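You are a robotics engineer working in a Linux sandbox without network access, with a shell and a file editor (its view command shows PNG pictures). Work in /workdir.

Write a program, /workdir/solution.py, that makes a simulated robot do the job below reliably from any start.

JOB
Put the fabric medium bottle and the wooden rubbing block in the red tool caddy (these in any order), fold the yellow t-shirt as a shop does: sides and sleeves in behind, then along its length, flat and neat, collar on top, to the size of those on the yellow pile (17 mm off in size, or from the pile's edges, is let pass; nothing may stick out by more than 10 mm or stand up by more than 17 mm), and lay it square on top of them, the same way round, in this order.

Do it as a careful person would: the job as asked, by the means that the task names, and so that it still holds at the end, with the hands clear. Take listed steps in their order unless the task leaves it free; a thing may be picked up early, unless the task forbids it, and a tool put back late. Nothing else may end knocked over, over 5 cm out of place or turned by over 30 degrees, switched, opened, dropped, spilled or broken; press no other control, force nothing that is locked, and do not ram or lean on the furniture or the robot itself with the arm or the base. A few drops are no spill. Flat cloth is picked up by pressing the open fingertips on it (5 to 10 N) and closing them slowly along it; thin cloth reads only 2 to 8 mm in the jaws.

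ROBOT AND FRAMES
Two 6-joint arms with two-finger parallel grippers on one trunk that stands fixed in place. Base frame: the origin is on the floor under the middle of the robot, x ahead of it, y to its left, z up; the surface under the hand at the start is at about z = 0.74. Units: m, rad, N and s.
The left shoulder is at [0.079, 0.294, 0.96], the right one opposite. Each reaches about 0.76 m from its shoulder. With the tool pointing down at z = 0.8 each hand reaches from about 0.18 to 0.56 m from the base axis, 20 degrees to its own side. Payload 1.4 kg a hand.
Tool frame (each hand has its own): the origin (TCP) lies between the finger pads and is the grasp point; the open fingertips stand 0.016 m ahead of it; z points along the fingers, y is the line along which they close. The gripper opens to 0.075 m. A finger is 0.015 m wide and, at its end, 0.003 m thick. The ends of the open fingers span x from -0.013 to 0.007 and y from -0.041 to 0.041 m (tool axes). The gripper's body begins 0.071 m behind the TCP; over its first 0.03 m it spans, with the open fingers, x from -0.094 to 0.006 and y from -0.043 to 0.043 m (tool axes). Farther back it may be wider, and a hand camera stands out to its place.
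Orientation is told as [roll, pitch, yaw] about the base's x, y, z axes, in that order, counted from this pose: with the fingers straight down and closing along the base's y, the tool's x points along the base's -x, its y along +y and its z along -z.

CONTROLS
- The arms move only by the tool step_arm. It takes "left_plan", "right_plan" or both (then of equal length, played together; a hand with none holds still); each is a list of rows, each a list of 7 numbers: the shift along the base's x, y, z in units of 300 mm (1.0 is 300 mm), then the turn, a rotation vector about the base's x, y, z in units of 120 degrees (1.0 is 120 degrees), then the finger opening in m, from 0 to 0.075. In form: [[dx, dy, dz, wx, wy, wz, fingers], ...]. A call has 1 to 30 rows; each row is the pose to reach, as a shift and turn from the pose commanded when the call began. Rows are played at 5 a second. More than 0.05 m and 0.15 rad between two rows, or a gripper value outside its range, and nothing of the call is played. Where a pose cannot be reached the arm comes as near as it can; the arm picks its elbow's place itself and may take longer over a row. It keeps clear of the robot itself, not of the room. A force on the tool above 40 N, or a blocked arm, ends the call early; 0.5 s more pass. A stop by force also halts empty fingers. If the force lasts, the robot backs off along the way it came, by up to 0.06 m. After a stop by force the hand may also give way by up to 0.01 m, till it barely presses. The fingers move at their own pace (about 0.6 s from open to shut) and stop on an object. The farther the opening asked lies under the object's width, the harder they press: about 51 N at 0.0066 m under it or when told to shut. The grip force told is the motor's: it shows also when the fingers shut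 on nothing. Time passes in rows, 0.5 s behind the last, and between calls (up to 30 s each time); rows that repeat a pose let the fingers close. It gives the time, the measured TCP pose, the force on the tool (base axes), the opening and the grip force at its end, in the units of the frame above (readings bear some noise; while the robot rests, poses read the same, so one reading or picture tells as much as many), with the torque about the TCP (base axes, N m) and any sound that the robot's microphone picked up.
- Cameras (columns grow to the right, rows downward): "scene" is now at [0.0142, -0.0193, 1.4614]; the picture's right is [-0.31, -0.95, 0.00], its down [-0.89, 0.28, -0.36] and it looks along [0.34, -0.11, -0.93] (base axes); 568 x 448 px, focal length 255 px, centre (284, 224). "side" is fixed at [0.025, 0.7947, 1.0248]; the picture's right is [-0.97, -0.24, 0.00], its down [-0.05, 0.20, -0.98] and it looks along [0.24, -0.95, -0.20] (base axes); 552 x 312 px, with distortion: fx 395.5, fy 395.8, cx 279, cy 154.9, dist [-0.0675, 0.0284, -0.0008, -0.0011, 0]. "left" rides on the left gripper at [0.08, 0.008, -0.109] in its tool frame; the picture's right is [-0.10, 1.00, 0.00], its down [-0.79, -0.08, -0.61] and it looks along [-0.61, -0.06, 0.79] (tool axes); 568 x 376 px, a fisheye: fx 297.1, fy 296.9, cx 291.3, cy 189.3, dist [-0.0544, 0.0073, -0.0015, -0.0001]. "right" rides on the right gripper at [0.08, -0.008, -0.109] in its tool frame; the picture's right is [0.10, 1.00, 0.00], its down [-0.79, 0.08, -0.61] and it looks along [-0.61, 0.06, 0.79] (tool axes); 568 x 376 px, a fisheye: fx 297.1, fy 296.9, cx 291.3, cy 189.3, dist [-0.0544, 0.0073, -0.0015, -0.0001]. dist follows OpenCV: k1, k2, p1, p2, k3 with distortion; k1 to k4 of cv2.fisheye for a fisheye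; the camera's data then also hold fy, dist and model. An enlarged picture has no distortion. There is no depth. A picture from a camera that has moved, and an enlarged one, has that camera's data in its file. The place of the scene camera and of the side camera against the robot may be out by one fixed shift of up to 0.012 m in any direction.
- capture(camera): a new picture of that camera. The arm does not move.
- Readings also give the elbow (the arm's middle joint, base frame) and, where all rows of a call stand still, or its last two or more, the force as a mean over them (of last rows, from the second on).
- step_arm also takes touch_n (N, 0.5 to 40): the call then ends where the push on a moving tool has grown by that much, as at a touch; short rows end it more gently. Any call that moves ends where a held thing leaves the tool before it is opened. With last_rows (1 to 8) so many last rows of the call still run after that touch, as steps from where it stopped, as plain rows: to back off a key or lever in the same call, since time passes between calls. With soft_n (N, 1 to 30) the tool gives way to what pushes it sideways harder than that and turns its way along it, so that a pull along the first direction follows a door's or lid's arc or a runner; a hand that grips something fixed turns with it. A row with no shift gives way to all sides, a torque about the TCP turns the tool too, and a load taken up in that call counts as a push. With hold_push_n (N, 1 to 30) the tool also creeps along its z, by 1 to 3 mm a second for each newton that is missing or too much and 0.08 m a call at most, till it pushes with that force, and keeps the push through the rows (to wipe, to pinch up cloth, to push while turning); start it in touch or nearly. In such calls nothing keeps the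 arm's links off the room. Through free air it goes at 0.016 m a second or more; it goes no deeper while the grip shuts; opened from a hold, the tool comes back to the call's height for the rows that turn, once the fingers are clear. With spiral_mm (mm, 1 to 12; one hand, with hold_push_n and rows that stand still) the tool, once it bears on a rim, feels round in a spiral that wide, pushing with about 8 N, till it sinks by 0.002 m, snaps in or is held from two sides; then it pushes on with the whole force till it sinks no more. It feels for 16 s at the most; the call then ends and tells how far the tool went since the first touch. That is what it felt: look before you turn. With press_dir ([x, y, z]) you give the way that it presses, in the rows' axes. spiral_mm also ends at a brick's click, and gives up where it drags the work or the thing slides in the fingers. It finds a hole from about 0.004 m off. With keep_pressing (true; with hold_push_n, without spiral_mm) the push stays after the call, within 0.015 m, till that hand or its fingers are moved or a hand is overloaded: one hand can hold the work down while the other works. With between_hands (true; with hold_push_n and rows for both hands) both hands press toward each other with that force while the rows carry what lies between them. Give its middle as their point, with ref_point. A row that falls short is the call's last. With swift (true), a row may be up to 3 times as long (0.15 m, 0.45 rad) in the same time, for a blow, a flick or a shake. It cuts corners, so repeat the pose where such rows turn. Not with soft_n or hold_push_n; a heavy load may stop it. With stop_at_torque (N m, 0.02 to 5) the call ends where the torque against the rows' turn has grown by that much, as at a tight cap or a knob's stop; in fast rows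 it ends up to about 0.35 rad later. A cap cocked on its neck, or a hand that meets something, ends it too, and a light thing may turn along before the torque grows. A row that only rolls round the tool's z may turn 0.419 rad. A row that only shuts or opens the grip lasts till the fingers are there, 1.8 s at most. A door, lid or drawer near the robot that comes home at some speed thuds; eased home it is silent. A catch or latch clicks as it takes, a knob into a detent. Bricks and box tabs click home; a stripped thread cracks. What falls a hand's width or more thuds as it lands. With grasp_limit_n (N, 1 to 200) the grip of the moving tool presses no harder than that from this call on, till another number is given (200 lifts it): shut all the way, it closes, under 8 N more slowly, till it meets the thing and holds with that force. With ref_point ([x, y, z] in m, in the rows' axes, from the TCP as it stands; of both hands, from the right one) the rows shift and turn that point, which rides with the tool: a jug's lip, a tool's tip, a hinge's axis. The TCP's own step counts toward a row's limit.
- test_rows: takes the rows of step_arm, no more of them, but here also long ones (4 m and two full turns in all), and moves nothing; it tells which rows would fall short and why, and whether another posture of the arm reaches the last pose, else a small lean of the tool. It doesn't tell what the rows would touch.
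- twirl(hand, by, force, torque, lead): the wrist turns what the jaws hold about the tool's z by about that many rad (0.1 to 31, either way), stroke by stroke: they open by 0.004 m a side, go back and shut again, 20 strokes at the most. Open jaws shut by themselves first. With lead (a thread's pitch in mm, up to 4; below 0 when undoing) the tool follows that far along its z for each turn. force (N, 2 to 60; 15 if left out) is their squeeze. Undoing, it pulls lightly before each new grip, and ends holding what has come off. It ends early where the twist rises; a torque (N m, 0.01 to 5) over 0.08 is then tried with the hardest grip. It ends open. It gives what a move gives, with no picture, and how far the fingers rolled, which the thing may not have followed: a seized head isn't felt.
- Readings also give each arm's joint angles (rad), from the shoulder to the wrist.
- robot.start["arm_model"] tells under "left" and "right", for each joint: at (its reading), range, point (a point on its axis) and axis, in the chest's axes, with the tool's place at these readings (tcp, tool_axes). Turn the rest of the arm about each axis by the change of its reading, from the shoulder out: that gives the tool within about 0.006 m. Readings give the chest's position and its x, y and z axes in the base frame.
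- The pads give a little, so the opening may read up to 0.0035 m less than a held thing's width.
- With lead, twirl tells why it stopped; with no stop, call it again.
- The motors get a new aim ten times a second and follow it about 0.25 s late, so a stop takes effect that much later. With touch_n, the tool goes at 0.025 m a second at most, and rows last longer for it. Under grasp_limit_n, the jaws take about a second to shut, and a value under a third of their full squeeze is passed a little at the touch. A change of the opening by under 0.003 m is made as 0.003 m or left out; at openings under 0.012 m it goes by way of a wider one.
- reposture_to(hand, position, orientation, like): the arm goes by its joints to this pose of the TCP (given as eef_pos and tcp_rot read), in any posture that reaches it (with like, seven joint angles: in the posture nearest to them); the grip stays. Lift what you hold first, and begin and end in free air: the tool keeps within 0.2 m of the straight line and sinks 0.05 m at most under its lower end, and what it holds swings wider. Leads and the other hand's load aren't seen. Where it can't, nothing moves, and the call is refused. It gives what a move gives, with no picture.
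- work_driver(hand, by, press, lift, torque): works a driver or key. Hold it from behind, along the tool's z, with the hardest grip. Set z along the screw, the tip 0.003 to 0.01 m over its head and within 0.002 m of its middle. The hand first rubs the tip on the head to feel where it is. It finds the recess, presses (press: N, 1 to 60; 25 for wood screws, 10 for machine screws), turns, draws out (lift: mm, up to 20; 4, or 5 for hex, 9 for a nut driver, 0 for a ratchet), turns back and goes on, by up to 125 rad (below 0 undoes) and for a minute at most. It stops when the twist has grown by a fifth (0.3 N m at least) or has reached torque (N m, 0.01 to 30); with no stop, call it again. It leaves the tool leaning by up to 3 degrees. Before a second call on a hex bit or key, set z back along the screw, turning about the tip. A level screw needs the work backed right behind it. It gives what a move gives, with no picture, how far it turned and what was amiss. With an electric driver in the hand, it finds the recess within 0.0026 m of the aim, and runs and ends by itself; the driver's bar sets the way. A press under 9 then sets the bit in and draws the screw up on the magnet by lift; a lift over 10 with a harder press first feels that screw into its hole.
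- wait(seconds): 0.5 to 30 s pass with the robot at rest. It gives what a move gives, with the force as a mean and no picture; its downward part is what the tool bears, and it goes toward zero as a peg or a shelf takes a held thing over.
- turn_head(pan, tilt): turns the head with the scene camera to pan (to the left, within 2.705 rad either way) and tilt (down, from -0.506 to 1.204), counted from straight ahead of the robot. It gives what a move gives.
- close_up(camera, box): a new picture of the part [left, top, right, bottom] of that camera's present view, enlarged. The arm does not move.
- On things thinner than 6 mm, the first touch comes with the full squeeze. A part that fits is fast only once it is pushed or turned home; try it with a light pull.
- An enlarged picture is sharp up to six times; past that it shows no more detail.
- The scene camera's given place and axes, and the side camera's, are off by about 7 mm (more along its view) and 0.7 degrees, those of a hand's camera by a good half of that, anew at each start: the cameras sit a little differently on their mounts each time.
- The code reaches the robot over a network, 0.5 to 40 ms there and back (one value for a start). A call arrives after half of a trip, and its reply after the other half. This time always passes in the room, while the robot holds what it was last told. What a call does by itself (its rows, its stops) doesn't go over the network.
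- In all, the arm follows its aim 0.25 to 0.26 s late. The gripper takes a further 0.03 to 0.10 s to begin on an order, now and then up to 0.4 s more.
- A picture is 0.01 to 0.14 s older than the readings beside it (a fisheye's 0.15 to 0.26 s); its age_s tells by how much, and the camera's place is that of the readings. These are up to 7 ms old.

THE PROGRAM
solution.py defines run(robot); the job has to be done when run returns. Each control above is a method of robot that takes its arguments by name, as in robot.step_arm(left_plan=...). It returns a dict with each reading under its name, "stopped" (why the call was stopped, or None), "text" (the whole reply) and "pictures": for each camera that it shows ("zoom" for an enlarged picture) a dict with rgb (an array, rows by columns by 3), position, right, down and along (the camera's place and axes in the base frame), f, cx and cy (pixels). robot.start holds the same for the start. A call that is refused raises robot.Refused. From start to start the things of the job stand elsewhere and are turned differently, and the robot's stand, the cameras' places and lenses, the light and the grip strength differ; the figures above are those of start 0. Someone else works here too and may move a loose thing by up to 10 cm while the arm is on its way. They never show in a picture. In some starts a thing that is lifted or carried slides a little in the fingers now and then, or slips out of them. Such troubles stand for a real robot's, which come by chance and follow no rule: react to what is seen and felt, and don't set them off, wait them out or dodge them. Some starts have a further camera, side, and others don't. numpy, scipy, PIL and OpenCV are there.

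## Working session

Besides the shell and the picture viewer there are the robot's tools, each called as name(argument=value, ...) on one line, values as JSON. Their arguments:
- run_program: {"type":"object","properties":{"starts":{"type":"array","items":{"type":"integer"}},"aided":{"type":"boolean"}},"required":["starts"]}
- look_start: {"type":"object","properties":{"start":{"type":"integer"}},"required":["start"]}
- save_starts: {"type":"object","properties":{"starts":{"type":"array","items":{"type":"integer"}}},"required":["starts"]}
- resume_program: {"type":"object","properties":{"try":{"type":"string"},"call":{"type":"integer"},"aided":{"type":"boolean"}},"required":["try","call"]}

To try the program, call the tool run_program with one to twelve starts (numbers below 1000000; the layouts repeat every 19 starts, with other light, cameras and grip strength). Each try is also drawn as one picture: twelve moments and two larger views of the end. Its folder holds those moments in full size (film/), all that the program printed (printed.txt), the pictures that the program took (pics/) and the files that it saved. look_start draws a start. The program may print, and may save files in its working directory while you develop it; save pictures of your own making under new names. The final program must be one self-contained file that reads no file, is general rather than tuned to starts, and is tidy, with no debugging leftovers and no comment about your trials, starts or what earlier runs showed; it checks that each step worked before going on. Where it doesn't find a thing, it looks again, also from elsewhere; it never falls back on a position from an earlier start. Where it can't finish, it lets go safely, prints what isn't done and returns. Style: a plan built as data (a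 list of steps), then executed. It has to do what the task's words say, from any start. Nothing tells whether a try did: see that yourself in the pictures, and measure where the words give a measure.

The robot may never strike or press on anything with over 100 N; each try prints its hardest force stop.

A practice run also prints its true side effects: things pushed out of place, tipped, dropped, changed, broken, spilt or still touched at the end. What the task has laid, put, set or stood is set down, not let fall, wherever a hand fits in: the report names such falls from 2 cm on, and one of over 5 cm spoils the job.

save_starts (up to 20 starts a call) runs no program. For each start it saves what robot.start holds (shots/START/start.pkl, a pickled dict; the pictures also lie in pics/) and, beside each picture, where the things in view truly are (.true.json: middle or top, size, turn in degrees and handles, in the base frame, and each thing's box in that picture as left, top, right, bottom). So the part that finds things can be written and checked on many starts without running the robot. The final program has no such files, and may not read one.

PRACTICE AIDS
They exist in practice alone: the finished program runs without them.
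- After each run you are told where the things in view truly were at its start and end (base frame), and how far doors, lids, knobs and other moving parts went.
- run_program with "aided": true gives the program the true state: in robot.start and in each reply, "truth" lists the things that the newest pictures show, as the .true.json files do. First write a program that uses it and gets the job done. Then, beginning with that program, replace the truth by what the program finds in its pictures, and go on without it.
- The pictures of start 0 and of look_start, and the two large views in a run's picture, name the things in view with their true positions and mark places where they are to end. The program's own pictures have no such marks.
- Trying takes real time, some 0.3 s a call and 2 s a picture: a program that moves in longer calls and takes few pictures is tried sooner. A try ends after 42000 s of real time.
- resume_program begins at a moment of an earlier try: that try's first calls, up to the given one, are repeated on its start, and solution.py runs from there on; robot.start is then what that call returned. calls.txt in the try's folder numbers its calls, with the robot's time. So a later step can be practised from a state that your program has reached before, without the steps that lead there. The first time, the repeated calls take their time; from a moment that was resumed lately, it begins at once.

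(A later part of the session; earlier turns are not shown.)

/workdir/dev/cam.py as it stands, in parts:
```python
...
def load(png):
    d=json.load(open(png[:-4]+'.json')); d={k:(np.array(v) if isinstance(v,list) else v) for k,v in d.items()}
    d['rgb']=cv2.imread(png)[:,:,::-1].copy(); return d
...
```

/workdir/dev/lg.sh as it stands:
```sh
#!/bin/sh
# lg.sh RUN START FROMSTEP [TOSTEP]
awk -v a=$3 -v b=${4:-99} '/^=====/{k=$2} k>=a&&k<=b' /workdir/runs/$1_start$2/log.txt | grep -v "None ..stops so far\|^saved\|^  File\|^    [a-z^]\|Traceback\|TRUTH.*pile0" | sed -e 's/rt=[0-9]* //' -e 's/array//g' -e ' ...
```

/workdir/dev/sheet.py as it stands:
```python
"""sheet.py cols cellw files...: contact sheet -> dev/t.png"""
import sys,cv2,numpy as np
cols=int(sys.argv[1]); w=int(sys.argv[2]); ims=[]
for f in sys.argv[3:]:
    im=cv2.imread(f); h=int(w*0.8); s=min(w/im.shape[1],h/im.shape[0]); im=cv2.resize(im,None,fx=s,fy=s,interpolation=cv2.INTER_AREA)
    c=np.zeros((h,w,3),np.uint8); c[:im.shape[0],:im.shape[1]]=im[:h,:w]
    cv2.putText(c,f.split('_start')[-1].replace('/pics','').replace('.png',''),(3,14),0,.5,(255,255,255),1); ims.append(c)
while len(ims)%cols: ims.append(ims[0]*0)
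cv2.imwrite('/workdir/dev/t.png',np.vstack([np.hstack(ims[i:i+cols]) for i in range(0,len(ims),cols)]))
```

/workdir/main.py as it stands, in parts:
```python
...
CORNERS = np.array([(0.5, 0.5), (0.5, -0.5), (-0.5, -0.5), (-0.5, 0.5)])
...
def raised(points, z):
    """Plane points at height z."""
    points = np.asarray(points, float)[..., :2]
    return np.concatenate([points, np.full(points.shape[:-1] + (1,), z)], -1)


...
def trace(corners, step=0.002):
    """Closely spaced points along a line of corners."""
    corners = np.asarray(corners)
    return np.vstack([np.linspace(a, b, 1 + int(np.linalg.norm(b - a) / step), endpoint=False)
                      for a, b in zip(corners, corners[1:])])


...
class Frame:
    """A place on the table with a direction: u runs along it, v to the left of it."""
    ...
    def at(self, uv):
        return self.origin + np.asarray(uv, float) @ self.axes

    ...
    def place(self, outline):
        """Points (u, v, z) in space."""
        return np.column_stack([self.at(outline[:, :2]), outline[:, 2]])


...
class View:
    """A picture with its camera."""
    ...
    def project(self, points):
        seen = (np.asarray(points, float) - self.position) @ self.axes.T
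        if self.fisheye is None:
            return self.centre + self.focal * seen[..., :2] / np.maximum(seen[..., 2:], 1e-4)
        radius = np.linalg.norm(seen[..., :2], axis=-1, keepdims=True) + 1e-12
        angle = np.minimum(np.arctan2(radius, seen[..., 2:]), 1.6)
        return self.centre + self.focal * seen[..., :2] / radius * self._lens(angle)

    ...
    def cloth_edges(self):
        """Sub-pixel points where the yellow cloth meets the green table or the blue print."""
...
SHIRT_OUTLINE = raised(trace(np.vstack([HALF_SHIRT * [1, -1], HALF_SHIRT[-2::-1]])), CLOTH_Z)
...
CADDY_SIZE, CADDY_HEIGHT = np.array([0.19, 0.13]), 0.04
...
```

```bash
cd /workdir; ls runs/017_start4 runs/017_start4/pics runs/017_start4/film; ls runs/*.png 2>/dev/null | head; W=170 dev/lg.sh 017 4 3 | head -120
```

```text
runs/017_start4:
calls.txt
film
film.png
log.txt
main_used.py
pics
printed.txt
solution.py
state0.pkl
state1.pkl
state2.pkl
state3.pkl
state4.pkl
state5.pkl
state6.pkl
state7.pkl
state8.pkl

runs/017_start4/film:
00_0s.png
01_11s.png
02_22s.png
03_41s.png
04_51s.png
05_70s.png
06_82s.png
07_99s.png
08_115s.png
09_138s.png
10_156s.png
11_177s.png

runs/017_start4/pics:
000_left.json
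000_left.png
000_right.json
000_right.png
000_scene.json
000_scene.png
000_side.json
000_side.png
004_scene.json
004_scene.png
005_zoom.json
005_zoom.png
008_left.json
008_left.png
009_right.json
009_right.png
013_scene.json
013_scene.png
014_zoom.json
014_zoom.png
015_zoom.json
015_zoom.png
018_left.json
018_left.png
030_left.json
030_left.png
038_zoom.json
038_zoom.png
039_zoom.json
039_zoom.png
043_left.json
043_left.png
053_left.json
053_left.png
063_zoom.json
063_zoom.png
064_zoom.json
064_zoom.png
068_left.json
068_left.png
076_zoom.json
076_zoom.png
080_right.json
080_right.png
095_zoom.json
095_zoom.png
096_zoom.json
096_zoom.png
099_right.json
099_right.png
110_zoom.json
110_zoom.png
111_zoom.json
111_zoom.png
115_left.json
115_left.png
116_right.json
116_right.png
119_left.json
119_left.png
120_right.json
120_right.png
136_zoom.json
136_zoom.png
149_zoom.json
149_zoom.png
162_zoom.json
162_zoom.png
163_zoom.json
163_zoom.png
===== 3 take the shirt by the hem
#56 look<locate_shirt close_up
 > register (([ 0.0002, -0.0001, -0. , -0. , 0. , 0. ]), 1474)
#58 t=57.7 move<pinch n=13 L p=[ 0.3714 -0.056 0.8042] e=[ 9 -1 1] lean=[ 0 2 -1] F=[-4.0, 3.4, 0.4] w=0.0446 g=0.0
#59 sight<pinch capture
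 > register (([ 0.0114, 0.0005, -0. , 0.0576, -0.0348, 0.0438]), 958)
#60 t=58.7 pinch<take_hem n=2 L p=[ 0.361 -0.0494 0.7716] e=[-1 5 4] lean=[0 0 1] F=[-0.1, 1.5, 2.2] w=0.0446 g=0.1
#61 t=59.4 settle<pinch n=1 L p=[ 0.3654 -0.0564 0.7689] e=[2 2 1] lean=[0 1 0] F=[-6.9, 8.3, 1.3] w=0.0446 g=0.0
#62 t=62.1 touch_down<pinch n=11 L p=[ 0.3634 -0.0552 0.743 ] e=[0 3 6] lean=[0 0 0] F=[-4.0, 7.0, 9.2] w=0.0445 g=0.1
#63 t=64.0 grip<pinch n=1 L p=[ 0.3632 -0.0587 0.7426] e=[0 0 6] lean=[ 0 0 -1] F=[-1.2, 2.9, 8.0] w=0.0029 g=53.3
#65 t=66.5 move<carry_cloth n=8 L p=[0.2305 0.0056 0.7485] e=[ 0 6 -2] lean=[ 1 -18 -17] F=[3.3, -2.9, -2.7] w=0.0029 g=53.5
offsets {'left': ([ 0.0187, 0.0114, -0.0019]), 'right': ([-0.0142, -0.0072, 0.0102])}
TRUTH (last seen) yellow t-shirt {'centre': [0.436, -0.084, 0.739], 'corners': [[0.209, 0.057, 0.72], [0.297, -0.236, 0.74], [0.651, -0.149, 0.742], [0.543, 0.166, 0.743]
TRUTH (last seen) pile {'centre': [0.444, -0.469, 0.771], 'yaw': -92.0, 'tilt': 0}
===== 4 take the shirt by the shoulder
#66 look<locate_shirt close_up
 > register (([ 0.0043, -0.0201, 0. , 0. , 0. , 0.0534]), 538)
#68 t=70.3 move<pinch n=15 R p=[ 0.6029 -0.0043 0.8125] e=[ 4 -1 10] lean=[-3 43 3] F=[-10.3, -7.0, -0.2] w=0.045 g=0.1
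#69 sight<pinch capture
 > register (([ 0.0154, 0.0052, 0.0038, 0.0451, -0.0432, -0.0303]), 574)
#70 t=71.5 pinch<take_shoulder n=3 R p=[ 0.6021 -0.0044 0.7767] e=[ 3 -1 9] lean=[-3 37 3] F=[-0.4, 0.3, 2.4] w=0.045 g=0.1
#71 t=74.3 touch_down<pinch n=11 R p=[ 0.6026 -0.0047 0.7499] e=[ 4 -1 6] lean=[-3 37 3] F=[-6.0, -2.9, 8.8] w=0.045 g=0.1
#72 t=75.8 grip<pinch n=1 R p=[ 0.6048 -0.0044 0.748 ] e=[ 6 -1 6] lean=[-3 37 3] F=[-11.2, -6.4, 9.4] w=0.0025 g=52.8
offsets {'left': ([ 0.0187, 0.0114, -0.0019]), 'right': ([ 0.0012, -0.002 , 0.0082])}
TRUTH (last seen) yellow t-shirt {'centre': [0.443, -0.075, 0.739], 'corners': [[0.211, 0.052, 0.718], [0.293, -0.226, 0.731], [0.611, -0.225, 0.741], [0.544, 0.166, 0.74
TRUTH (last seen) pile {'centre': [0.444, -0.469, 0.771], 'yaw': -92.0, 'tilt': 0}
===== 5 fold the sides and sleeves in behind
#74 t=82.3 move<carry_cloth n=25 L p=[ 0.2688 -0.0627 1.0319] e=[ 7 1 -1] lean=[ 0 -5 -19] F=[-1.8, 3.1, -1.1] w=0.0029 g=53.1
#74 t=82.3 move<carry_cloth n=25 R p=[ 0.6437 -0.0947 1.0313] e=[-2 2 -1] lean=[-6 53 9] F=[-3.5, -0.9, 1.4] w=0.0025 g=52.9
#75 t=87.6 move<carry_cloth n=24 L p=[0.2691 0.0017 0.7559] e=[2 1 1] lean=[ -3 -15 -5] F=[-0.6, -0.6, 2.0] w=0.0027 g=53.3
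#75 t=87.6 move<carry_cloth n=24 R p=[ 0.6452 -0.0369 0.7523] e=[-7 -4 -3] lean=[-6 42 5] F=[-4.0, -2.2, 4.1] w=0.0025 g=53.1
#76 t=88.3 settle<fold_sides n=1 R p=[ 0.6478 -0.033 0.7524] e=[-4 -3 -3] lean=[-6 43 5] F=[-12.0, -7.2, 4.2] w=0.0025 g=52.9
#77 t=89.6 let_go<fold_sides n=1 L p=[0.2666 0.0115 0.7523] e=[-1 3 -3] lean=[ -3 -16 -5] F=[3.3, -4.3, -3.0] w=0.0238 g=0.0
#77 t=89.6 let_go<fold_sides n=1 R p=[ 0.6541 -0.0219 0.7557] e=[1 0 1] lean=[-6 44 7] F=[-8.4, -5.3, 2.6] w=0.0243 g=0.1
#79 t=93.8 move<let_go n=18 L p=[0.3746 0.4241 1.1148] e=[-5 4 -5] lean=[17 58 0] F=[-2.4, -1.6, -3.5] w=0.0446 g=0.1
#79 t=93.8 move<let_go n=18 R p=[ 0.4205 -0.4274 1.2816] e=[ 0 -7 2] lean=[-17 82 1] F=[-1.3, 0.2, -2.6] w=0.0454 g=0.1
offsets {'left': ([ 0.0187, 0.0114, -0.0019]), 'right': ([ 0.0012, -0.002 , 0.0082])}
TRUTH (last seen) yellow t-shirt {'centre': [0.483, -0.088, 0.745], 'corners': [[0.262, -0.144, 0.713], [0.676, -0.177, 0.748], [0.68, -0.024, 0.746], [0.266, 0.02, 0.738
TRUTH (last seen) pile {'centre': [0.444, -0.469, 0.771], 'yaw': -92.0, 'tilt': 0}
===== 6 draw the pile within reach of both hands
#80 look<shirt_points close_up
 > side_line (Frame(origin=([0.2547, 0.0165]), angle=np.float64(-6.318258157042425)), np.float64(0.0017703645292135427))
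 > side_line (Frame(origin=([ 0.2395, -0.1577]), angle=np.float64(-5.776543996427992)), np.float64(0.004074351040054132))
 > measure_strip (Frame(origin=([ 0.6878, -0.1173]), angle=np.float64(-6.047401076735209)), np.float64(0.1726816663582673))
#81 look<see_print close_up
 > register (([ 0.0207, 0.0175, 0. , -0. , -0. , -0.0495]), 662)
 > see_pile Frame(origin=([ 0.4461, -0.4738]), angle=np.float64(-1.8428073109790062))
#83 t=97.7 move<push_pile n=14 R p=[ 0.464 -0.5667 0.8228] e=[-1 -6 -4] lean=[-91 4 0] F=[-7.7, 5.1, -0.3] w=0.075 g=0.0
#84 sight<push_pile capture
 > register (([ 0.0006, -0.0076, 0.0067, -0.0289, -0.0136, -0.0322]), 362)
#86 t=99.0 move<push_pile n=3 R p=[ 0.4634 -0.5904 0.801 ] e=[-1 0 -1] lean=[-93 4 0] F=[0.5, 0.6, 2.3] w=0.075 g=0.0
#87 t=99.9 push_pile<fetch_pile n=2 R p=[ 0.4608 -0.5896 0.7708] e=[-4 1 -3] lean=[-93 3 -1] F=[-7.5, 6.1, 1.9] w=0.075 g=0.0
#88 t=102.7 touch_down<push_pile n=11 R p=[ 0.462 -0.5905 0.7615] e=[-3 0 6] lean=[-93 3 -1] F=[-2.9, 3.9, 1.6] w=0.075 g=0.0
#89 t=105.8 push_pile<fetch_pile n=13 R p=[ 0.4102 -0.4115 0.7564] e=[ 3 -10 6] lean=[-90 3 1] F=[4.7, -4.8, -0.2] w=0.0749 g=0.1
#90 t=106.5 push_pile<fetch_pile n=1 R p=[ 0.4081 -0.4227 0.7658] e=[ 1 -1 3] lean=[-91 1 0] F=[1.6, -0.7, -3.4] w=0.075 g=0.0
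#92 t=110.2 move<park n=16 R p=[ 0.4149 -0.4254 1.2815] e=[-5 -5 1] lean=[-18 79 1] F=[-1.8, 1.7, -2.6] w=0.045 g=0.0
#93 look<see_print close_up
 > register (([ 0.0106, 0.0123, 0. , -0. , -0. , -0.041 ]), 588)
 > see_pile Frame(origin=([ 0.407 , -0.3092]), angle=np.float64(-0.152160850418122))
offsets {'left': ([ 0.0187, 0.0114, -0.0019]), 'right': ([ 0.0018, -0.0097, 0.0149])}
TRUTH (last seen) yellow t-shirt {'centre': [0.483, -0.088, 0.745], 'corners': [[0.262, -0.144, 0.713], [0.676, -0.177, 0.748], [0.68, -0.024, 0.746], [0.266, 0.02, 0.738
TRUTH (last seen) pile {'centre': [0.406, -0.304, 0.771], 'yaw': -90.0, 'tilt': 0}
===== 7 fold the shirt along its length and lay it on the pile
#94 look<shirt_points close_up
 > side_line (Frame(origin=([0.2563, 0.0164]), angle=np.float64(-6.329180489655637)), np.float64(0.001968206188759161))
 > side_line (Frame(origin=([ 0.2379, -0.1573]), angle=np.float64(-5.8352888510611285)), np.float64(0.004130290212064972))
 > measure_strip (Frame(origin=([ 0.6886, -0.1175]), angle=np.float64(-6.082234670358383)), np.float64(0.17265309446284546))
#96 t=114.8 move<fold_onto_pile n=17 L p=[ 0.3235 -0.2345 0.8406] e=[1 6 1] lean=[-80 34 3] F=[-1.1, 1.4, 2.2] w=0.0446 g=0.0
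#96 t=114.8 move<fold_onto_pile n=17 R p=[ 0.3194 -0.3746 0.8485] e=[-2 3 9] lean=[79 26 1] F=[1.7, -1.3, 1.1] w=0.045 g=0.1
#97 sight<fold_onto_pile capture
 > register (([-0.0032, -0.0132, 0.0048, -0.0094, 0.0049, -0.0084]), 52)
#98 sight<fold_onto_pile capture
 > register (([-0.0015, -0.0092, -0.0036, -0.0244, -0.0407, -0.0087]), 298)
#100 t=116.7 move<pinch n=6 L p=[ 0.4725 -0.0205 0.8047] e=[7 4 2] lean=[-84 37 2] F=[-6.4, 4.3, 0.3] w=0.0446 g=0.2
#100 t=116.7 move<pinch n=6 R p=[ 0.4455 -0.1581 0.8089] e=[-5 3 6] lean=[75 26 0] F=[-4.1, -0.4, 2.2] w=0.045 g=0.0
#101 sight<pinch capture
 > register (([-0.0233, -0.0083, -0.0033, 0.0044, 0.0189, -0.0504]), 166)
#102 sight<pinch capture
 > register (([-0.0095, -0.0007, -0.0044, -0.017 , -0.0556, 0.0012]), 792)
#103 t=118.1 pinch<fold_onto_pile n=3 L p=[ 0.4679 -0.0276 0.7718] e=[ 3 -3 4] lean=[-86 27 0] F=[-8.3, 5.3, 0.6] w=0.0446 g=0.1
#103 t=118.1 pinch<fold_onto_pile n=3 R p=[ 0.4447 -0.1602 0.7742] e=[-6 1 6] lean=[73 26 1] F=[-6.2, -0.6, 2.1] w=0.045 g=0.0
#104 t=118.8 settle<pinch n=1 L p=[ 0.463 -0.0221 0.768 ] e=[0 1 0] lean=[-86 25 0] F=[3.1, -1.5, 0.4] w=0.0446 g=0.0
#104 t=118.8 settle<pinch n=1 R p=[ 0.4517 -0.1603 0.7746] e=[-3 1 7] lean=[73 26 0] F=[-6.9, -1.3, 2.1] w=0.045 g=0.0
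#105 t=121.5 touch_down<pinch n=11 L p=[ 0.4618 -0.0213 0.7472] e=[-1 2 6] lean=[-86 25 -1] F=[1.6, -0.9, 11.9] w=0.0446 g=0.0
#105 t=121.5 touch_down<pinch n=11 R p=[ 0.452 -0.1598 0.7472] e=[-3 2 6] lean=[73 26 0] F=[-0.6, -0.2, 5.2] w=0.045 g=0.5
#106 t=127.0 grip<pinch n=1 L p=[ 0.4592 -0.0246 0.7482] e=[-4 -1 6] lean=[-86 26 -1] F=[3.9, -2.0, 8.9] w=0.0072 g=11.8
#106 t=127.0 grip<pinch n=1 R p=[ 0.4524 -0.1585 0.746 ] e=[-2 3 6] lean=[73 26 1] F=[-3.1, -0.4, 8.0] w=0.0065 g=5.8
#108 t=130.1 move<carry_cloth n=12 L p=[ 0.4844 -0.0166 1.0108] e=[2 0 0] lean=[-86 38 6] F=[1.1, -0.2, -2.4] w=0.0068 g=9.5
#108 t=130.1 move<carry_cloth n=12 R p=[ 0.4654 -0.1648 1.0182] e=[5 2 3] lean=[74 27 -1] F=[-7.7, -2.4, -3.9] w=0.0032 g=53.2
#110 t=134.8 move<carry_cloth n=16 L p=[ 0.5272 -0.2369 0.9957] e=[2 2 5] lean=[-74 70 17] F=[-10.5, 10.9, -3.1] w=0.0067 g=8.0
#110 t=134.8 move<carry_cloth n=16 R p=[ 0.5262 -0.3798 0.9956] e=[ 1 -2 4] lean=[78 26 -9] F=[-0.8, 0.4, 1.3] w=0.0032 g=53.0
#111 t=138.3 move<carry_cloth n=15 L p=[ 0.301 -0.2388 0.8033] e=[ 0 -1 1] lean=[-81 30 9] F=[4.1, -10.4, -0.1] w=0.0067 g=8.4
#111 t=138.3 move<carry_cloth n=15 R p=[ 0.3108 -0.3748 0.8052] e=[3 3 3] lean=[79 27 -1] F=[4.1, -0.8, 2.5] w=0.0032 g=53.2
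#112 t=139.5 let_go<fold_onto_pile n=1 L p=[ 0.2924 -0.2359 0.8003] e=[ 0 2 -2] lean=[-81 29 9] F=[4.1, -12.1, -1.3] w=0.0238 g=0.0
#112 t=139.5 let_go<fold_onto_pile n=1 R p=[ 0.3009 -0.3755 0.8043] e=[1 2 2] lean=[79 26 0] F=[4.1, -1.5, -0.8] w=0.0243 g=0.1
#114 t=143.9 move<let_go n=19 L p=[0.376 0.4216 1.115 ] e=[-4 2 -5] lean=[16 59 0] F=[-1.8, -2.1, -2.9] w=0.0446 g=0.1
#114 t=143.9 move<let_go n=19 R p=[ 0.4173 -0.4125 1.2766] e=[-3 8 -3] lean=[-12 79 0] F=[-2.5, -0.5, -4.0] w=0.0452 g=0.1
offsets {'left': ([ 0.0187, 0.0114, -0.0019]), 'right': ([ 0.0004, -0.0189, 0.0113])}
TRUTH (last seen) yellow t-shirt {'centre': [0.391, -0.297, 0.794], 'corners': [[0.274, -0.228, 0.786], [0.302, -0.386, 0.798], [0.503, -0.385, 0.805], [0.458, -0.17, 0.7
TRUTH (last seen) pile {'centre': [0.406, -0.304, 0.771], 'yaw': -90.0, 'tilt': 0}
===== 8 slide the pile back to its place
#115 look<see_print close_up
#117 t=148.2 move<push_pile n=18 R p=[ 0.3881 -0.1619 0.8288] e=[-6 1 2] lean=[ 88 -10 1] F=[-4.4, -3.4, 0.0] w=0.075 g=0.0
#119 t=149.4 move<push_pile n=3 R p=[ 0.3877 -0.192 0.8029] e=[-6 1 1] lean=[ 89 -11 1] F=[3.1, 4.1, -1.0] w=0.075 g=0.1
#120 t=150.3 push_pile<return_pile n=2 R p=[ 0.389 -0.1913 0.7768] e=[-5 2 3] lean=[ 89 -11 0] F=[-0.2, 0.8, 2.5] w=0.075 g=0.1
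#121 t=153.0 touch_down<push_pile n=11 R p=[ 0.3901 -0.1901 0.7654] e=[-4 3 6] lean=[ 89 -11 0] F=[-1.9, -1.6, 3.0] w=0.075 g=0.0
#122 t=156.1 push_pile<return_pile n=13 R p=[ 0.4292 -0.3722 0.7533] e=[-7 9 6] lean=[ 86 -10 0] F=[-5.4, 5.0, 6.9] w=0.075 g=0.0
#123 t=156.8 push_pile<return_pile n=1 R p=[ 0.4364 -0.3577 0.7622] e=[0 4 3] lean=[ 89 -11 -1] F=[0.4, 0.2, -2.9] w=0.075 g=0.0
#125 t=161.4 move<park n=20 R p=[ 0.4179 -0.4126 1.2804] e=[-2 7 0] lean=[-13 79 0] F=[1.2, -0.8, 3.9] w=0.045 g=0.0
#126 look<see_print close_up
#128 t=165.6 move<push_pile n=17 R p=[ 0.4206 -0.3078 0.8342] e=[-7 4 7] lean=[ 78 -11 1] F=[0.2, 0.5, 1.7] w=0.075 g=0.1
#130 t=166.7 move<push_pile n=3 R p=[ 0.421 -0.3371 0.8102] e=[-6 5 8] lean=[ 78 -11 0] F=[-0.6, 1.3, 1.8] w=0.075 g=0.1
#131 t=167.7 push_pile<return_pile n=2 R p=[ 0.4219 -0.3374 0.7823] e=[-5 4 8] lean=[ 79 -11 0] F=[0.0, 0.2, 2.8] w=0.075 g=0.1
#132 t=170.4 touch_down<push_pile n=11 R p=[ 0.4238 -0.337 0.771 ] e=[-3 5 6] lean=[ 79 -11 0] F=[0.5, -0.1, 2.0] w=0.075 g=0.1
#133 t=171.7 push_pile<return_pile n=4 R p=[ 0.4138 -0.3755 0.7635] e=[-8 6 6] lean=[ 86 -11 1] F=[5.0, 2.9, -3.6] w=0.075 g=0.0
#134 t=172.4 push_pile<return_pile n=1 R p=[ 0.422 -0.3574 0.7755] e=[0 4 6] lean=[ 89 -11 -1] F=[0.1, 0.3, -4.1] w=0.075 g=0.1
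#136 t=177.0 move<park n=20 R p=[ 0.4168 -0.4114 1.2825] e=[-3 9 3] lean=[-13 79 0] F=[1.3, -1.6, -0.8] w=0.045 g=0.0
#137 look<see_print close_up
offsets {'left': ([ 0.0187, 0.0114, -0.0019]), 'right': ([ 0.0004, -0.0189, 0.0113])}
TRUTH (last seen) yellow t-shirt {'centre': [0.417, -0.451, 0.793], 'corners': [[0.314, -0.362, 0.787], [0.314, -0.523, 0.798], [0.513, -0.555, 0.805], [0.509, -0.346, 0.
```

View /workdir/runs/017_start4/film.png

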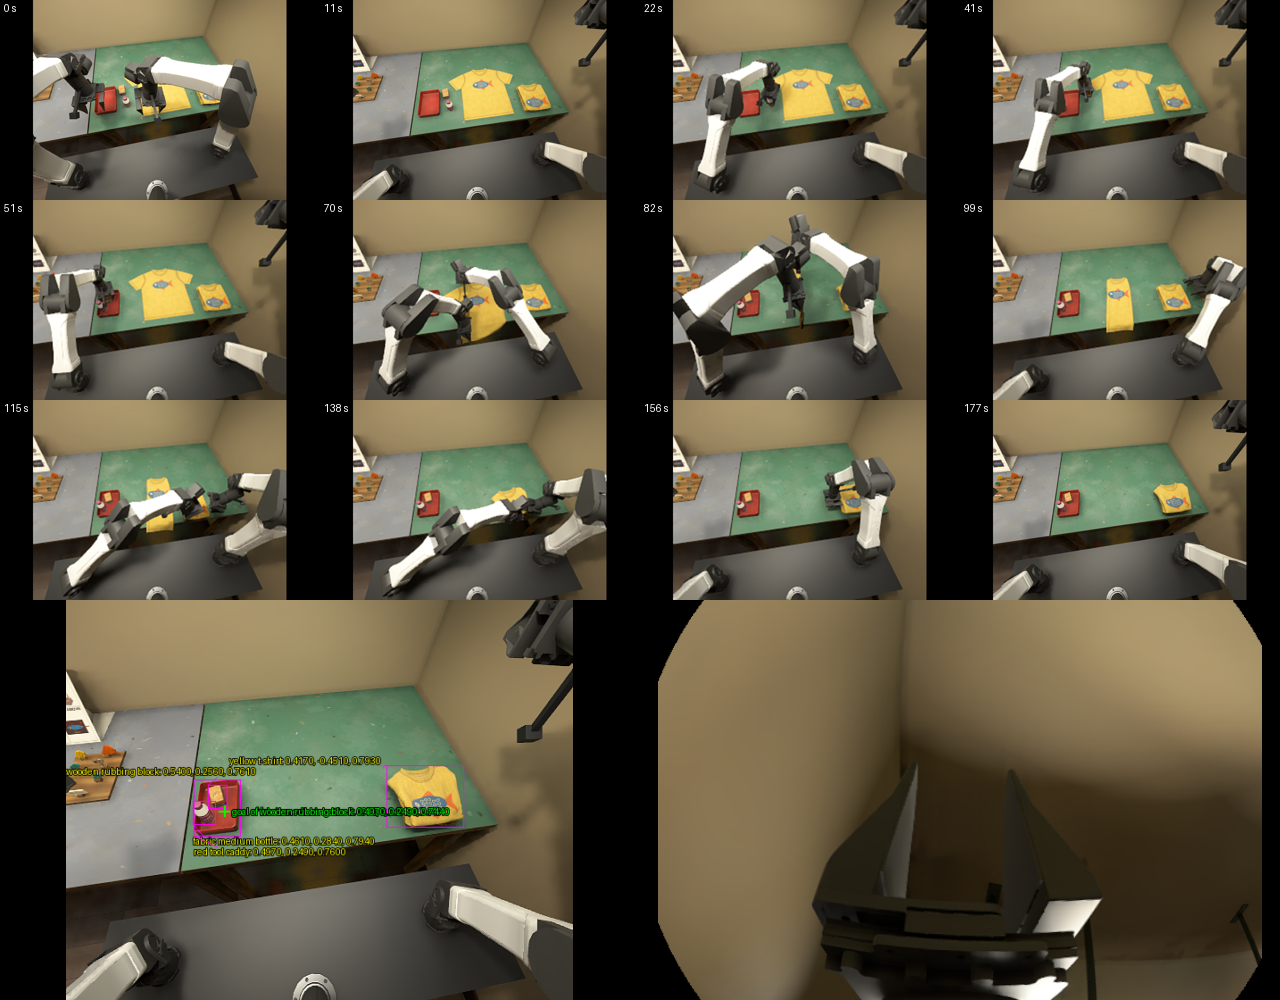

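```bash
cd /workdir; grep "TRUTH" runs/017_start4/log.txt | tail -4; cat dev/zo.py; python3 dev/sheet.py 3 520 runs/017_start4/pics/{095,110,136,149,162,163}_zoom.png
```

```text
TRUTH (last seen) pile0 {'centre': [0.44, -0.463, 0.75], 'yaw': -97.0, 'tilt': 0}
TRUTH end yellow t-shirt {'centre': [0.417, -0.451, 0.793], 'corners': [[0.314, -0.362, 0.787], [0.314, -0.523, 0.798], [0.513, -0.555, 0.805], [0.509, -0.346, 0.771]], 'top_z': 0.816, 'own_corners': [[0.5, -0.409, 0.789], [0.493, -0.53, 0.785], [0.494, -0.449, 0.788], [0.49, -0.461, 0.794]], 'lies_open': 0.3, 'neck': [0.53, -0.461, 0.783]}
TRUTH end pile {'centre': [0.431, -0.459, 0.771], 'yaw': -100.0, 'tilt': 0}
TRUTH end pile0 {'centre': [0.44, -0.463, 0.75], 'yaw': -97.0, 'tilt': 0}
"""zo.py RUN starts(comma) from_index [max]: ortho views of zoom pictures"""
import sys,glob,json; sys.path.insert(0,'/workdir/dev'); sys.path.insert(0,'/workdir')
from cam import load
from main import *
run=sys.argv[1]; starts=sys.argv[2].split(','); first=int(sys.argv[3]); mx=int(sys.argv[4]) if len(sys.argv)>4 else 4
box=eval(sys.argv[5]) if len(sys.argv)>5 else (.14,.76,-.48,.14); cell=float(sys.argv[6]) if len(sys.argv)>6 else .0016
rows=[]
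for s in starts:
    fs=[f for f in sorted(glob.glob(f'/workdir/runs/{run}_start{s}/pics/*_zoom.png')) if int(f.split('/')[-1][:3])>=first]
    row=[]
    for f in fs:
        p=load(f); v=View(p)
        g=np.stack(np.meshgrid(np.arange(box[1],box[0],-cell),np.arange(box[3],box[2],-cell),indexing='ij'),-1)
        px=(v.project(raised(g,.745))-.5).astype(np.float32)
        im=cv2.remap(np.ascontiguousarray(p['rgb']),px[...,0],px[...,1],cv2.INTER_AREA)
        if (im.sum(2)>0).mean()<.55 and len(sys.argv)<=5: continue
        cv2.putText(im,f'{s}:'+f.split('/')[-1][:3],(3,14),0,.5,(255,255,255),1)
        row.append(im)
    row=row[:mx]; row+=[row[0]*0]*(mx-len(row)); rows.append(np.hstack(row))
cv2.imwrite('/workdir/dev/t.png',np.vstack(rows)[...,::-1])
```

View /workdir/dev/t.png

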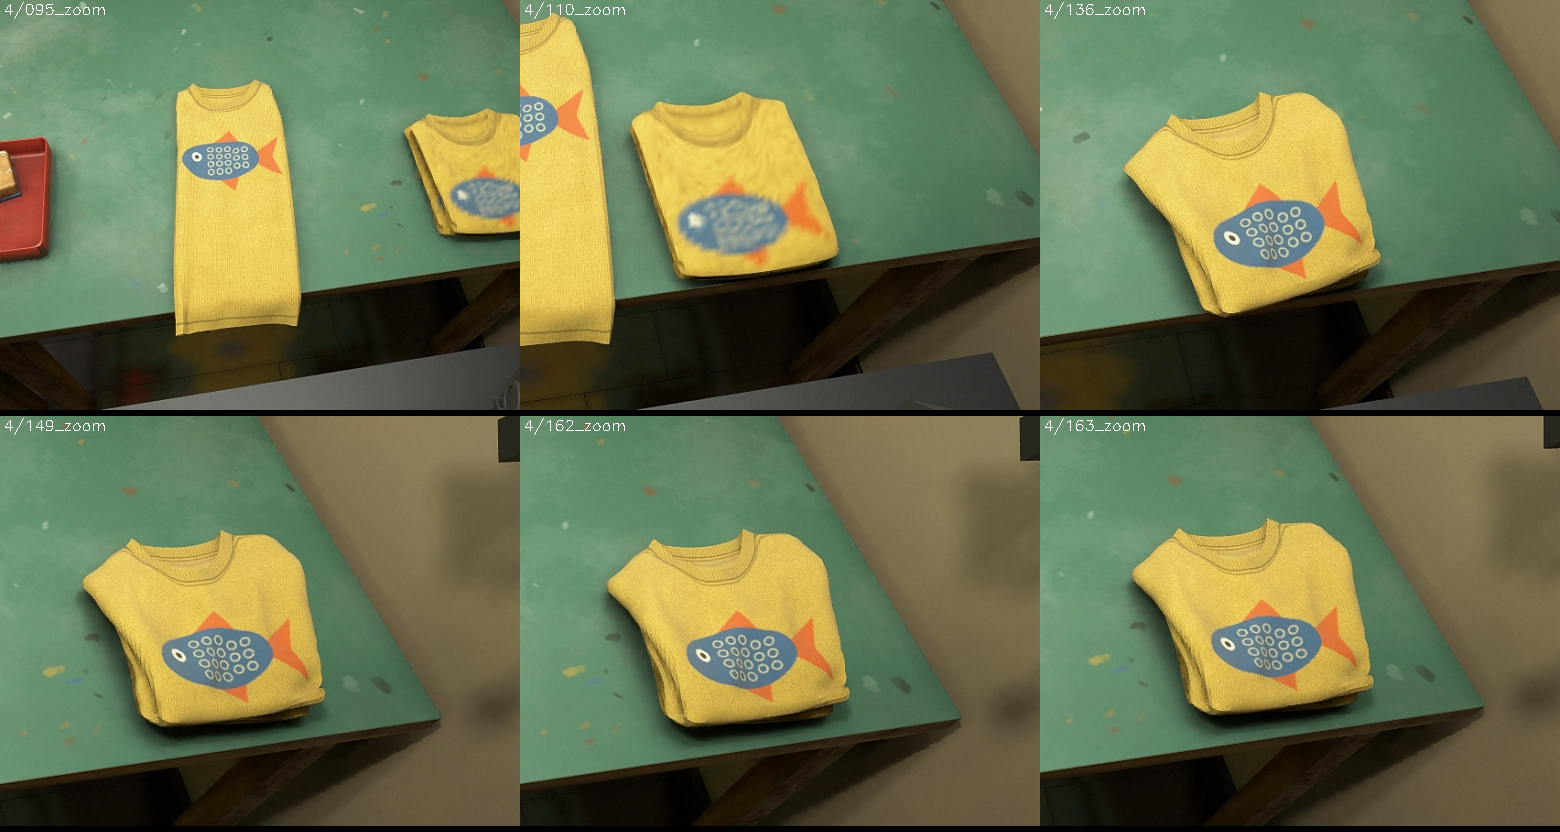

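```bash
cd /workdir; W=170 dev/lg.sh 018 17 0 | head -90; ls runs/018_start17/pics | grep left; cat runs/018_start17/pics/023_left.json
```

```text
===== 0 look over the table
#2 t=3.2 move<park n=12 L p=[0.375 0.4216 1.1197] e=[-5 2 0] lean=[16 59 0] F=[-0.6, -1.0, 0.9] w=0.045 g=0.1
#2 t=3.2 move<park n=12 R p=[ 0.4151 -0.4219 1.272 ] e=[-5 -2 -8] lean=[-16 78 0] F=[1.4, 0.6, 1.8] w=0.045 g=0.1
#3 t=3.9 park<survey reposture_to {'hand': 'left', 'position': [0.36516685040076147, 0.416025469543674, 1.1254019237886468], 'orientation': [-2.7755575615628914e-17, -1.0
#4 t=4.6 park<survey reposture_to {'hand': 'right', 'position': [0.40427678634048325, -0.41578697759751043, 1.2798239475836344], 'orientation': [1.942890293094024e-16, -1
#5 t=5.8 survey turn_head {'pan': -0.15, 'tilt': 1.0}
#6 look_round<survey capture
#7 look<survey close_up
 > register (([ 0.0068, 0.0126, -0.0062, -0.016 , 0.007 , -0.0034]), 1486)
#9 t=9.4 move<survey n=13 L p=[ 0.2998 -0.1004 0.8849] e=[ 7 -5 5] lean=[-29 4 -3] F=[-5.6, 6.4, -2.2] w=0.045 g=0.0
#9 t=9.4 move<survey n=13 R p=[ 0.4763 -0.3725 0.8842] e=[2 2 4] lean=[ 0 21 1] F=[-7.6, 0.3, -2.1] w=0.045 g=0.0
#10 sight<survey capture
 > register (([-0.0043, -0.0496, -0.0153, 0.1056, -0.0965, -0.001 ]), 636)
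#11 sight<survey capture
 > register (([-0.0003, -0.0067, 0.006 , 0.0051, -0.0336, -0.0716]), 996)
#13 t=13.1 move<park n=14 L p=[0.3744 0.4175 1.1146] e=[-6 -3 -5] lean=[17 58 0] F=[-2.4, -0.9, -4.2] w=0.045 g=0.2
#13 t=13.1 move<park n=14 R p=[ 0.4204 -0.4187 1.2747] e=[ 0 1 -5] lean=[-15 79 0] F=[-0.7, 0.6, -3.6] w=0.045 g=0.0
#14 t=13.8 park<survey reposture_to {'hand': 'left', 'position': [0.36501355699312293, 0.41267292545786993, 1.1254019237886468], 'orientation': [-2.7755575615628914e-17, 
#15 t=14.5 park<survey reposture_to {'hand': 'right', 'position': [0.4044300797481218, -0.4124344335117065, 1.2737888645445936], 'orientation': [1.942890293094024e-16, -1
#16 look_round<survey capture
#17 look<see_print close_up
 > register (([ 0.0213, 0.0104, -0. , 0. , -0. , -0.0355]), 590)
 > see_pile Frame(origin=([ 0.3275, -0.6458]), angle=np.float64(5.1010787143812415))
offsets {'left': ([0.0002, 0.0034, 0. ]), 'right': ([-0.0002, -0.0034, 0.006 ])}
TRUTH (last seen) yellow t-shirt {'centre': [0.424, -0.24, 0.742], 'corners': [[0.193, -0.073, 0.742], [0.193, -0.406, 0.742], [0.539, -0.492, 0.743], [0.539, 0.012, 0.74
TRUTH (last seen) pile {'centre': [0.324, -0.644, 0.771], 'yaw': -85.0, 'tilt': 0}
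left Pose(tip=([0.3778, 0.4196, 1.1175]), lean=([15.6242, 59.1884, -0.3522]), opening=0.045) Pose(tip=([0.38, 0.42, 1.12]), lean=([15., 60., 0.]), opening=0.045)
right Pose(tip=([ 0.4201, -0.4189, 1.2762]), lean=([-14.6942, 79.1302, -0.3242]), opening=0.045) Pose(tip=([ 0.42, -0.42, 1.28]), lean=([-15., 80., 0.]), opening=0.045)
wall ((-1, -2, 0), (2, np.float64(-0.7919999999999999), 2)) Frame(origin=([ 0.3275, -0.6458]), angle=np.float64(5.1010787143812415)) 0.156
===== 1 put the bottle in the caddy
#18 look<look_for close_up
 > find_caddy Frame(origin=([0.35 , 0.1437]), angle=0.0)
 > look_for Frame(origin=([ 0.2476, -0.0084]), angle=0.0)
#20 t=18.2 move<hover_over n=12 L p=[ 0.2522 -0.0107 0.8712] e=[ 3 -1 1] lean=[-41 -2 0] F=[-2.2, 3.2, -0.7] w=0.075 g=0.1
#21 sight<left_hand_view capture
 > register (([-0.0064, -0.0446, -0.005 , 0.0655, -0.0915, 0.0188]), 686)
 > hover_over Frame(origin=([0.2527, 0.0147]), angle=0.0)
#23 t=19.6 move<pick_up n=3 L p=[0.2514 0.0173 0.8279] e=[-3 4 4] lean=[-39 -3 0] F=[-1.0, 0.4, 2.2] w=0.075 g=0.1
#24 t=20.3 settle<pick_up n=1 L p=[0.2563 0.0116 0.8255] e=[-1 1 2] lean=[-39 -2 0] F=[-3.9, 5.9, 1.5] w=0.075 g=0.1
#25 t=22.8 pick_up<put_in_caddy n=5 L p=[0.2562 0.0113 0.7775] e=[-1 1 3] lean=[-39 -2 0] F=[-1.1, -0.4, 2.5] w=0.075 g=0.1
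#26 t=25.2 grip<pick_up n=1 L p=[0.2566 0.0107 0.7763] e=[0 1 2] lean=[-39 -2 0] F=[-4.5, 5.0, 0.8] w=0.0379 g=28.7
#28 t=26.4 move<pick_up n=3 L p=[0.2565 0.0094 0.8317] e=[ 2 -4 -4] lean=[-39 -1 0] F=[0.3, -0.5, -3.8] w=0.0379 g=29.1
#30 t=28.0 move<set_in_caddy n=4 L p=[ 0.3022 -0.0053 0.8383] e=[ 2 1 -2] lean=[-11 -1 0] F=[-0.1, -0.5, 0.0] w=0.0379 g=29.2
#31 sight<left_hand_view capture
 > register (([-0.0031, -0.0432, -0.0031, 0.0891, -0.0302, -0.0299]), 642)
 > find_caddy Frame(origin=([0.354 , 0.1877]), angle=0.0)
#33 t=30.2 move<set_in_caddy n=8 L p=[0.308 0.2032 0.8396] e=[ 2 -2 0] lean=[-9 -3 0] F=[4.7, -1.6, -1.7] w=0.0379 g=28.8
#34 t=32.4 set_in_caddy<put_in_caddy n=9 L p=[0.3049 0.2057 0.8143] e=[0 0 0] lean=[-10 -2 0] F=[5.4, -1.8, 2.8] w=0.0379 g=28.5
 ! stopped in row 5 (left hand): the force on the tool changed by as much as was asked; the commanded pose now lies on the row's line, as far along as the tool got 
#35 t=33.3 set_in_caddy<put_in_caddy n=2 L p=[0.3313 0.1871 0.8399] e=[5 0 0] lean=[-11 0 0] F=[-3.7, 2.5, -1.1] w=0.0379 g=28.8
#36 t=34.0 settle<set_in_caddy n=1 L p=[0.3267 0.1877 0.8396] e=[4 0 0] lean=[-11 -1 0] F=[6.1, -1.1, -2.3] w=0.0379 g=29.0
#37 t=37.5 set_in_caddy<put_in_caddy n=9 L p=[0.3232 0.1878 0.7779] e=[0 0 0] lean=[-11 -2 0] F=[5.1, -1.4, 0.0] w=0.038 g=29.5
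 ! stopped in row 9 (left hand): the force on the tool changed by as much as was asked; the commanded pose now lies on the row's line, as far along as the tool got 
#38 t=38.4 grip<set_down_and_clear n=1 L p=[0.325 0.187 0.7787] e=[ 2 -1 1] lean=[-11 -2 0] F=[-4.7, 2.6, 1.2] w=0.056 g=0.1
#40 t=41.4 move<park n=12 L p=[0.376 0.4185 1.1166] e=[-4 -2 -3] lean=[16 58 -1] F=[-0.9, -1.7, -2.6] w=0.045 g=0.0
#41 t=42.1 park<set_down_and_clear reposture_to {'hand': 'left', 'position': [0.36501355699312293, 0.41267292545787, 1.1254019237886468], 'orientation': [-2.7755575615628
#42 look<look_for close_up
 > find_caddy Frame(origin=([0.35 , 0.1457]), angle=0.0)
 > look_for Frame(origin=([0.3219, 0.1787]), angle=0.0)
offsets {'left': ([0.0002, 0.0034, 0. ]), 'right': ([-0.0002, -0.0034, 0.006 ])}
TRUTH (last seen) yellow t-shirt {'centre': [0.424, -0.24, 0.742], 'corners': [[0.193, -0.073, 0.742], [0.193, -0.406, 0.742], [0.539, -0.492, 0.743], [0.539, 0.012, 0.74
TRUTH (last seen) pile {'centre': [0.324, -0.644, 0.771], 'yaw': -85.0, 'tilt': 0}
===== 2 put the block in the caddy
#43 look<look_for close_up
 > find_caddy Frame(origin=([0.35 , 0.1457]), angle=0.0)
 > look_for Frame(origin=([0.44 , 0.0407]), angle=0.0)
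#45 t=45.6 move<hover_over n=11 L p=[0.4505 0.0359 0.8271] e=[ 7 -2 2] lean=[-1 4 0] F=[-7.9, 4.4, -1.5] w=0.064 g=0.0
#46 sight<left_hand_view capture
 > register (([ 0.009 , -0.015 , 0.0146, -0.0495, -0.1193, 0.0106]), 556)
 > hover_over Frame(origin=([0.4425, 0.0392]), angle=0.0)
#48 t=46.9 move<pick_up n=3 L p=[0.4409 0.0391 0.8015] e=[-5 2 4] lean=[1 0 1] F=[-0.6, 0.6, 2.8] w=0.064 g=0.1
#49 t=47.6 settle<pick_up n=1 L p=[0.4501 0.0344 0.7998] e=[ 1 -1 2] lean=[1 1 0] F=[-9.2, 5.8, 0.2] w=0.064 g=0.0
#50 t=48.3 settle<pick_up n=1 L p=[0.4442 0.0389 0.7958] e=[-1 1 -2] lean=[1 0 1] F=[7.7, -4.6, -1.2] w=0.064 g=0.1
#51 t=50.7 pick_up<put_in_caddy n=5 L p=[0.4458 0.0368 0.7563] e=[ 0 -1 4] lean=[1 0 0] F=[-0.7, -2.2, 5.0] w=0.0639 g=0.0
#52 t=52.7 grip<pick_up n=1 L p=[0.4451 0.0399 0.7559] e=[0 2 4] lean=[0 0 1] F=[-6.7, 4.5, 4.1] w=0.0417 g=30.1
#54 t=53.9 move<pick_up n=2 L p=[0.4465 0.0375 0.8073] e=[ 1 0 -3] lean=[0 0 0] F=[7.8, -3.7, -2.7] w=0.0417 g=29.5
#56 t=56.0 move<set_in_caddy n=6 L p=[ 0.2994 -0.0012 0.8111] e=[-1 3 -3] lean=[11 0 1] F=[5.2, -4.8, -2.5] w=0.0417 g=29.7
#57 sight<left_hand_view capture
 > register (([-0.0133, -0.0073, -0.0012, -0.0332, -0.0372, 0.0019]), 546)
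 > find_caddy Frame(origin=([0.366 , 0.1707]), angle=0.0)
#59 t=58.5 move<set_in_caddy n=9 L p=[0.4004 0.1677 0.8153] e=[-1 -1 1] lean=[13 0 1] F=[6.9, -1.5, -2.3] w=0.0417 g=30.2
#60 t=60.4 set_in_caddy<put_in_caddy n=9 L p=[0.4013 0.169 0.7923] e=[0 0 0] lean=[12 0 1] F=[-2.2, -0.1, -2.1] w=0.0417 g=29.6
 ! stopped in row 4 (left hand): the force on the tool changed by as much as was asked; the commanded pose now lies on the row's line, as far along as the tool got 
#61 t=61.4 set_in_caddy<put_in_caddy n=2 L p=[0.3882 0.1709 0.8133] e=[ 0 0 -1] lean=[12 0 0] F=[6.3, -1.6, -3.3] w=0.0417 g=29.5
#62 t=63.3 set_in_caddy<put_in_caddy n=9 L p=[0.3863 0.1705 0.7911] e=[0 0 0] lean=[12 0 0] F=[0.0, 0.1, -0.9] w=0.0417 g=29.8
 ! stopped in row 5 (left hand): the force on the tool changed by as much as was asked; the commanded pose now lies on the row's line, as far along as the tool got 
#63 t=64.3 set_in_caddy<put_in_caddy n=2 L p=[0.3775 0.1731 0.8142] e=[ 2 -1 0] lean=[12 0 0] F=[5.5, -2.1, -2.1] w=0.0417 g=29.4
#64 t=66.2 set_down_and_clear<put_in_caddy n=9 L p=[0.3746 0.1738 0.793 ] e=[0 0 0] lean=[12 -1 0] F=[-6.2, 1.4, 1.0] w=0.0417 g=29.6
 ! stopped in row 5 (left hand): the force on the tool changed by as much as was asked; the commanded pose now lies on the row's line, as far along as the tool got 
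#65 t=67.2 grip<set_down_and_clear n=1 L p=[0.3758 0.1726 0.7938] e=[ 1 -1 1] lean=[12 0 -1] F=[5.5, -2.2, 2.6] w=0.0556 g=0.0
000_left.json
000_left.png
011_left.json
011_left.png
023_left.json
023_left.png
035_left.json
035_left.png
053_left.json
053_left.png
066_left.json
066_left.png
{"position": [0.1978, 0.0432, 1.0017], "right": [0.7265, 0.6871, -0.0036], "down": [0.5619, -0.5911, 0.5786], "along": [0.3955, -0.4225, -0.8156], "f": 297.1, "cx": 291.3, "cy": 189.3, "fy": 296.9, "dist": [-0.0544, 0.0073, -0.0015, -0.0001], "model": "fisheye", "age_s": 0.188}
```

```bash
cd /workdir; cat dev/cam.py | head -20; cat > dev/an21.py <<'E'
import sys,pickle; sys.path[:0]=['/workdir/dev','/workdir']
from cam import load
from main import *
np.set_printoptions(precision=4,suppress=True)
ims=[]
sh=Frame(np.array([.193,-.24]),0.)
for n in ('011','023','035','066'):
    p=load(f'/workdir/runs/018_start17/pics/{n}_left.png'); v=View(p); im=np.ascontiguousarray(p['rgb']).copy()
    for q in v.project(sh.place(SHIRT_OUTLINE)).astype(int): cv2.circle(im,tuple(q.tolist()),1,(255,0,255),-1)
    c=Frame(np.array([.348,.145]),0.)
    for q in v.project(raised(trace(c.at(np.vstack([CORNERS,CORNERS[:1]])*CADDY_SIZE)),.78)).astype(int): cv2.circle(im,tuple(q.tolist()),1,(0,255,255),-1)
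    for q in v.cloth_edges().astype(int): im[q[1],q[0]]=(0,0,255)
    ims.append(im)
cv2.imwrite('dev/t.png',np.vstack([np.hstack(ims[:2]),np.hstack(ims[2:])])[...,::-1])
E
python3 dev/an21.py
```

```text
import numpy as np, cv2, json
def load(png):
    d=json.load(open(png[:-4]+'.json')); d={k:(np.array(v) if isinstance(v,list) else v) for k,v in d.items()}
    d['rgb']=cv2.imread(png)[:,:,::-1].copy(); return d
def project(c,P):
    Q=(np.asarray(P,float)-c['position'])@np.array([c['right'],c['down'],c['along']]).T
    x,y,z=Q[...,0],Q[...,1],Q[...,2]
    m=c.get('model')
    if m=='fisheye':
        r=np.hypot(x,y)+1e-12;t=np.arctan2(r,z);k=c['dist'];t2=t*t
        s=t*(1+t2*(k[0]+t2*(k[1]+t2*(k[2]+t2*k[3]))))/r; s=np.where(t<1.5,s,1e3/r);a,b=x*s,y*s
    else:
        z=np.maximum(z,1e-4);a,b=x/z,y/z
        if m=='radial':
            k=c['dist'];r2=a*a+b*b;g=1+k[0]*r2+k[1]*r2*r2
            a,b=a*g+2*k[2]*a*b+k[3]*(r2+2*a*a),b*g+k[2]*(r2+2*b*b)+2*k[3]*a*b
    return np.stack([c['cx']+c['f']*a,c['cy']+c.get('fy',c['f'])*b],-1)
def ortho(c,x0,x1,y0,y1,z=0.742,res=0.002):
    X,Y=np.meshgrid(np.arange(x1,x0,-res),np.arange(y1,y0,-res),indexing='ij')
    uv=project(c,np.stack([X,Y,np.full_like(X,z)],-1)).astype(np.float32)-0.5
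```

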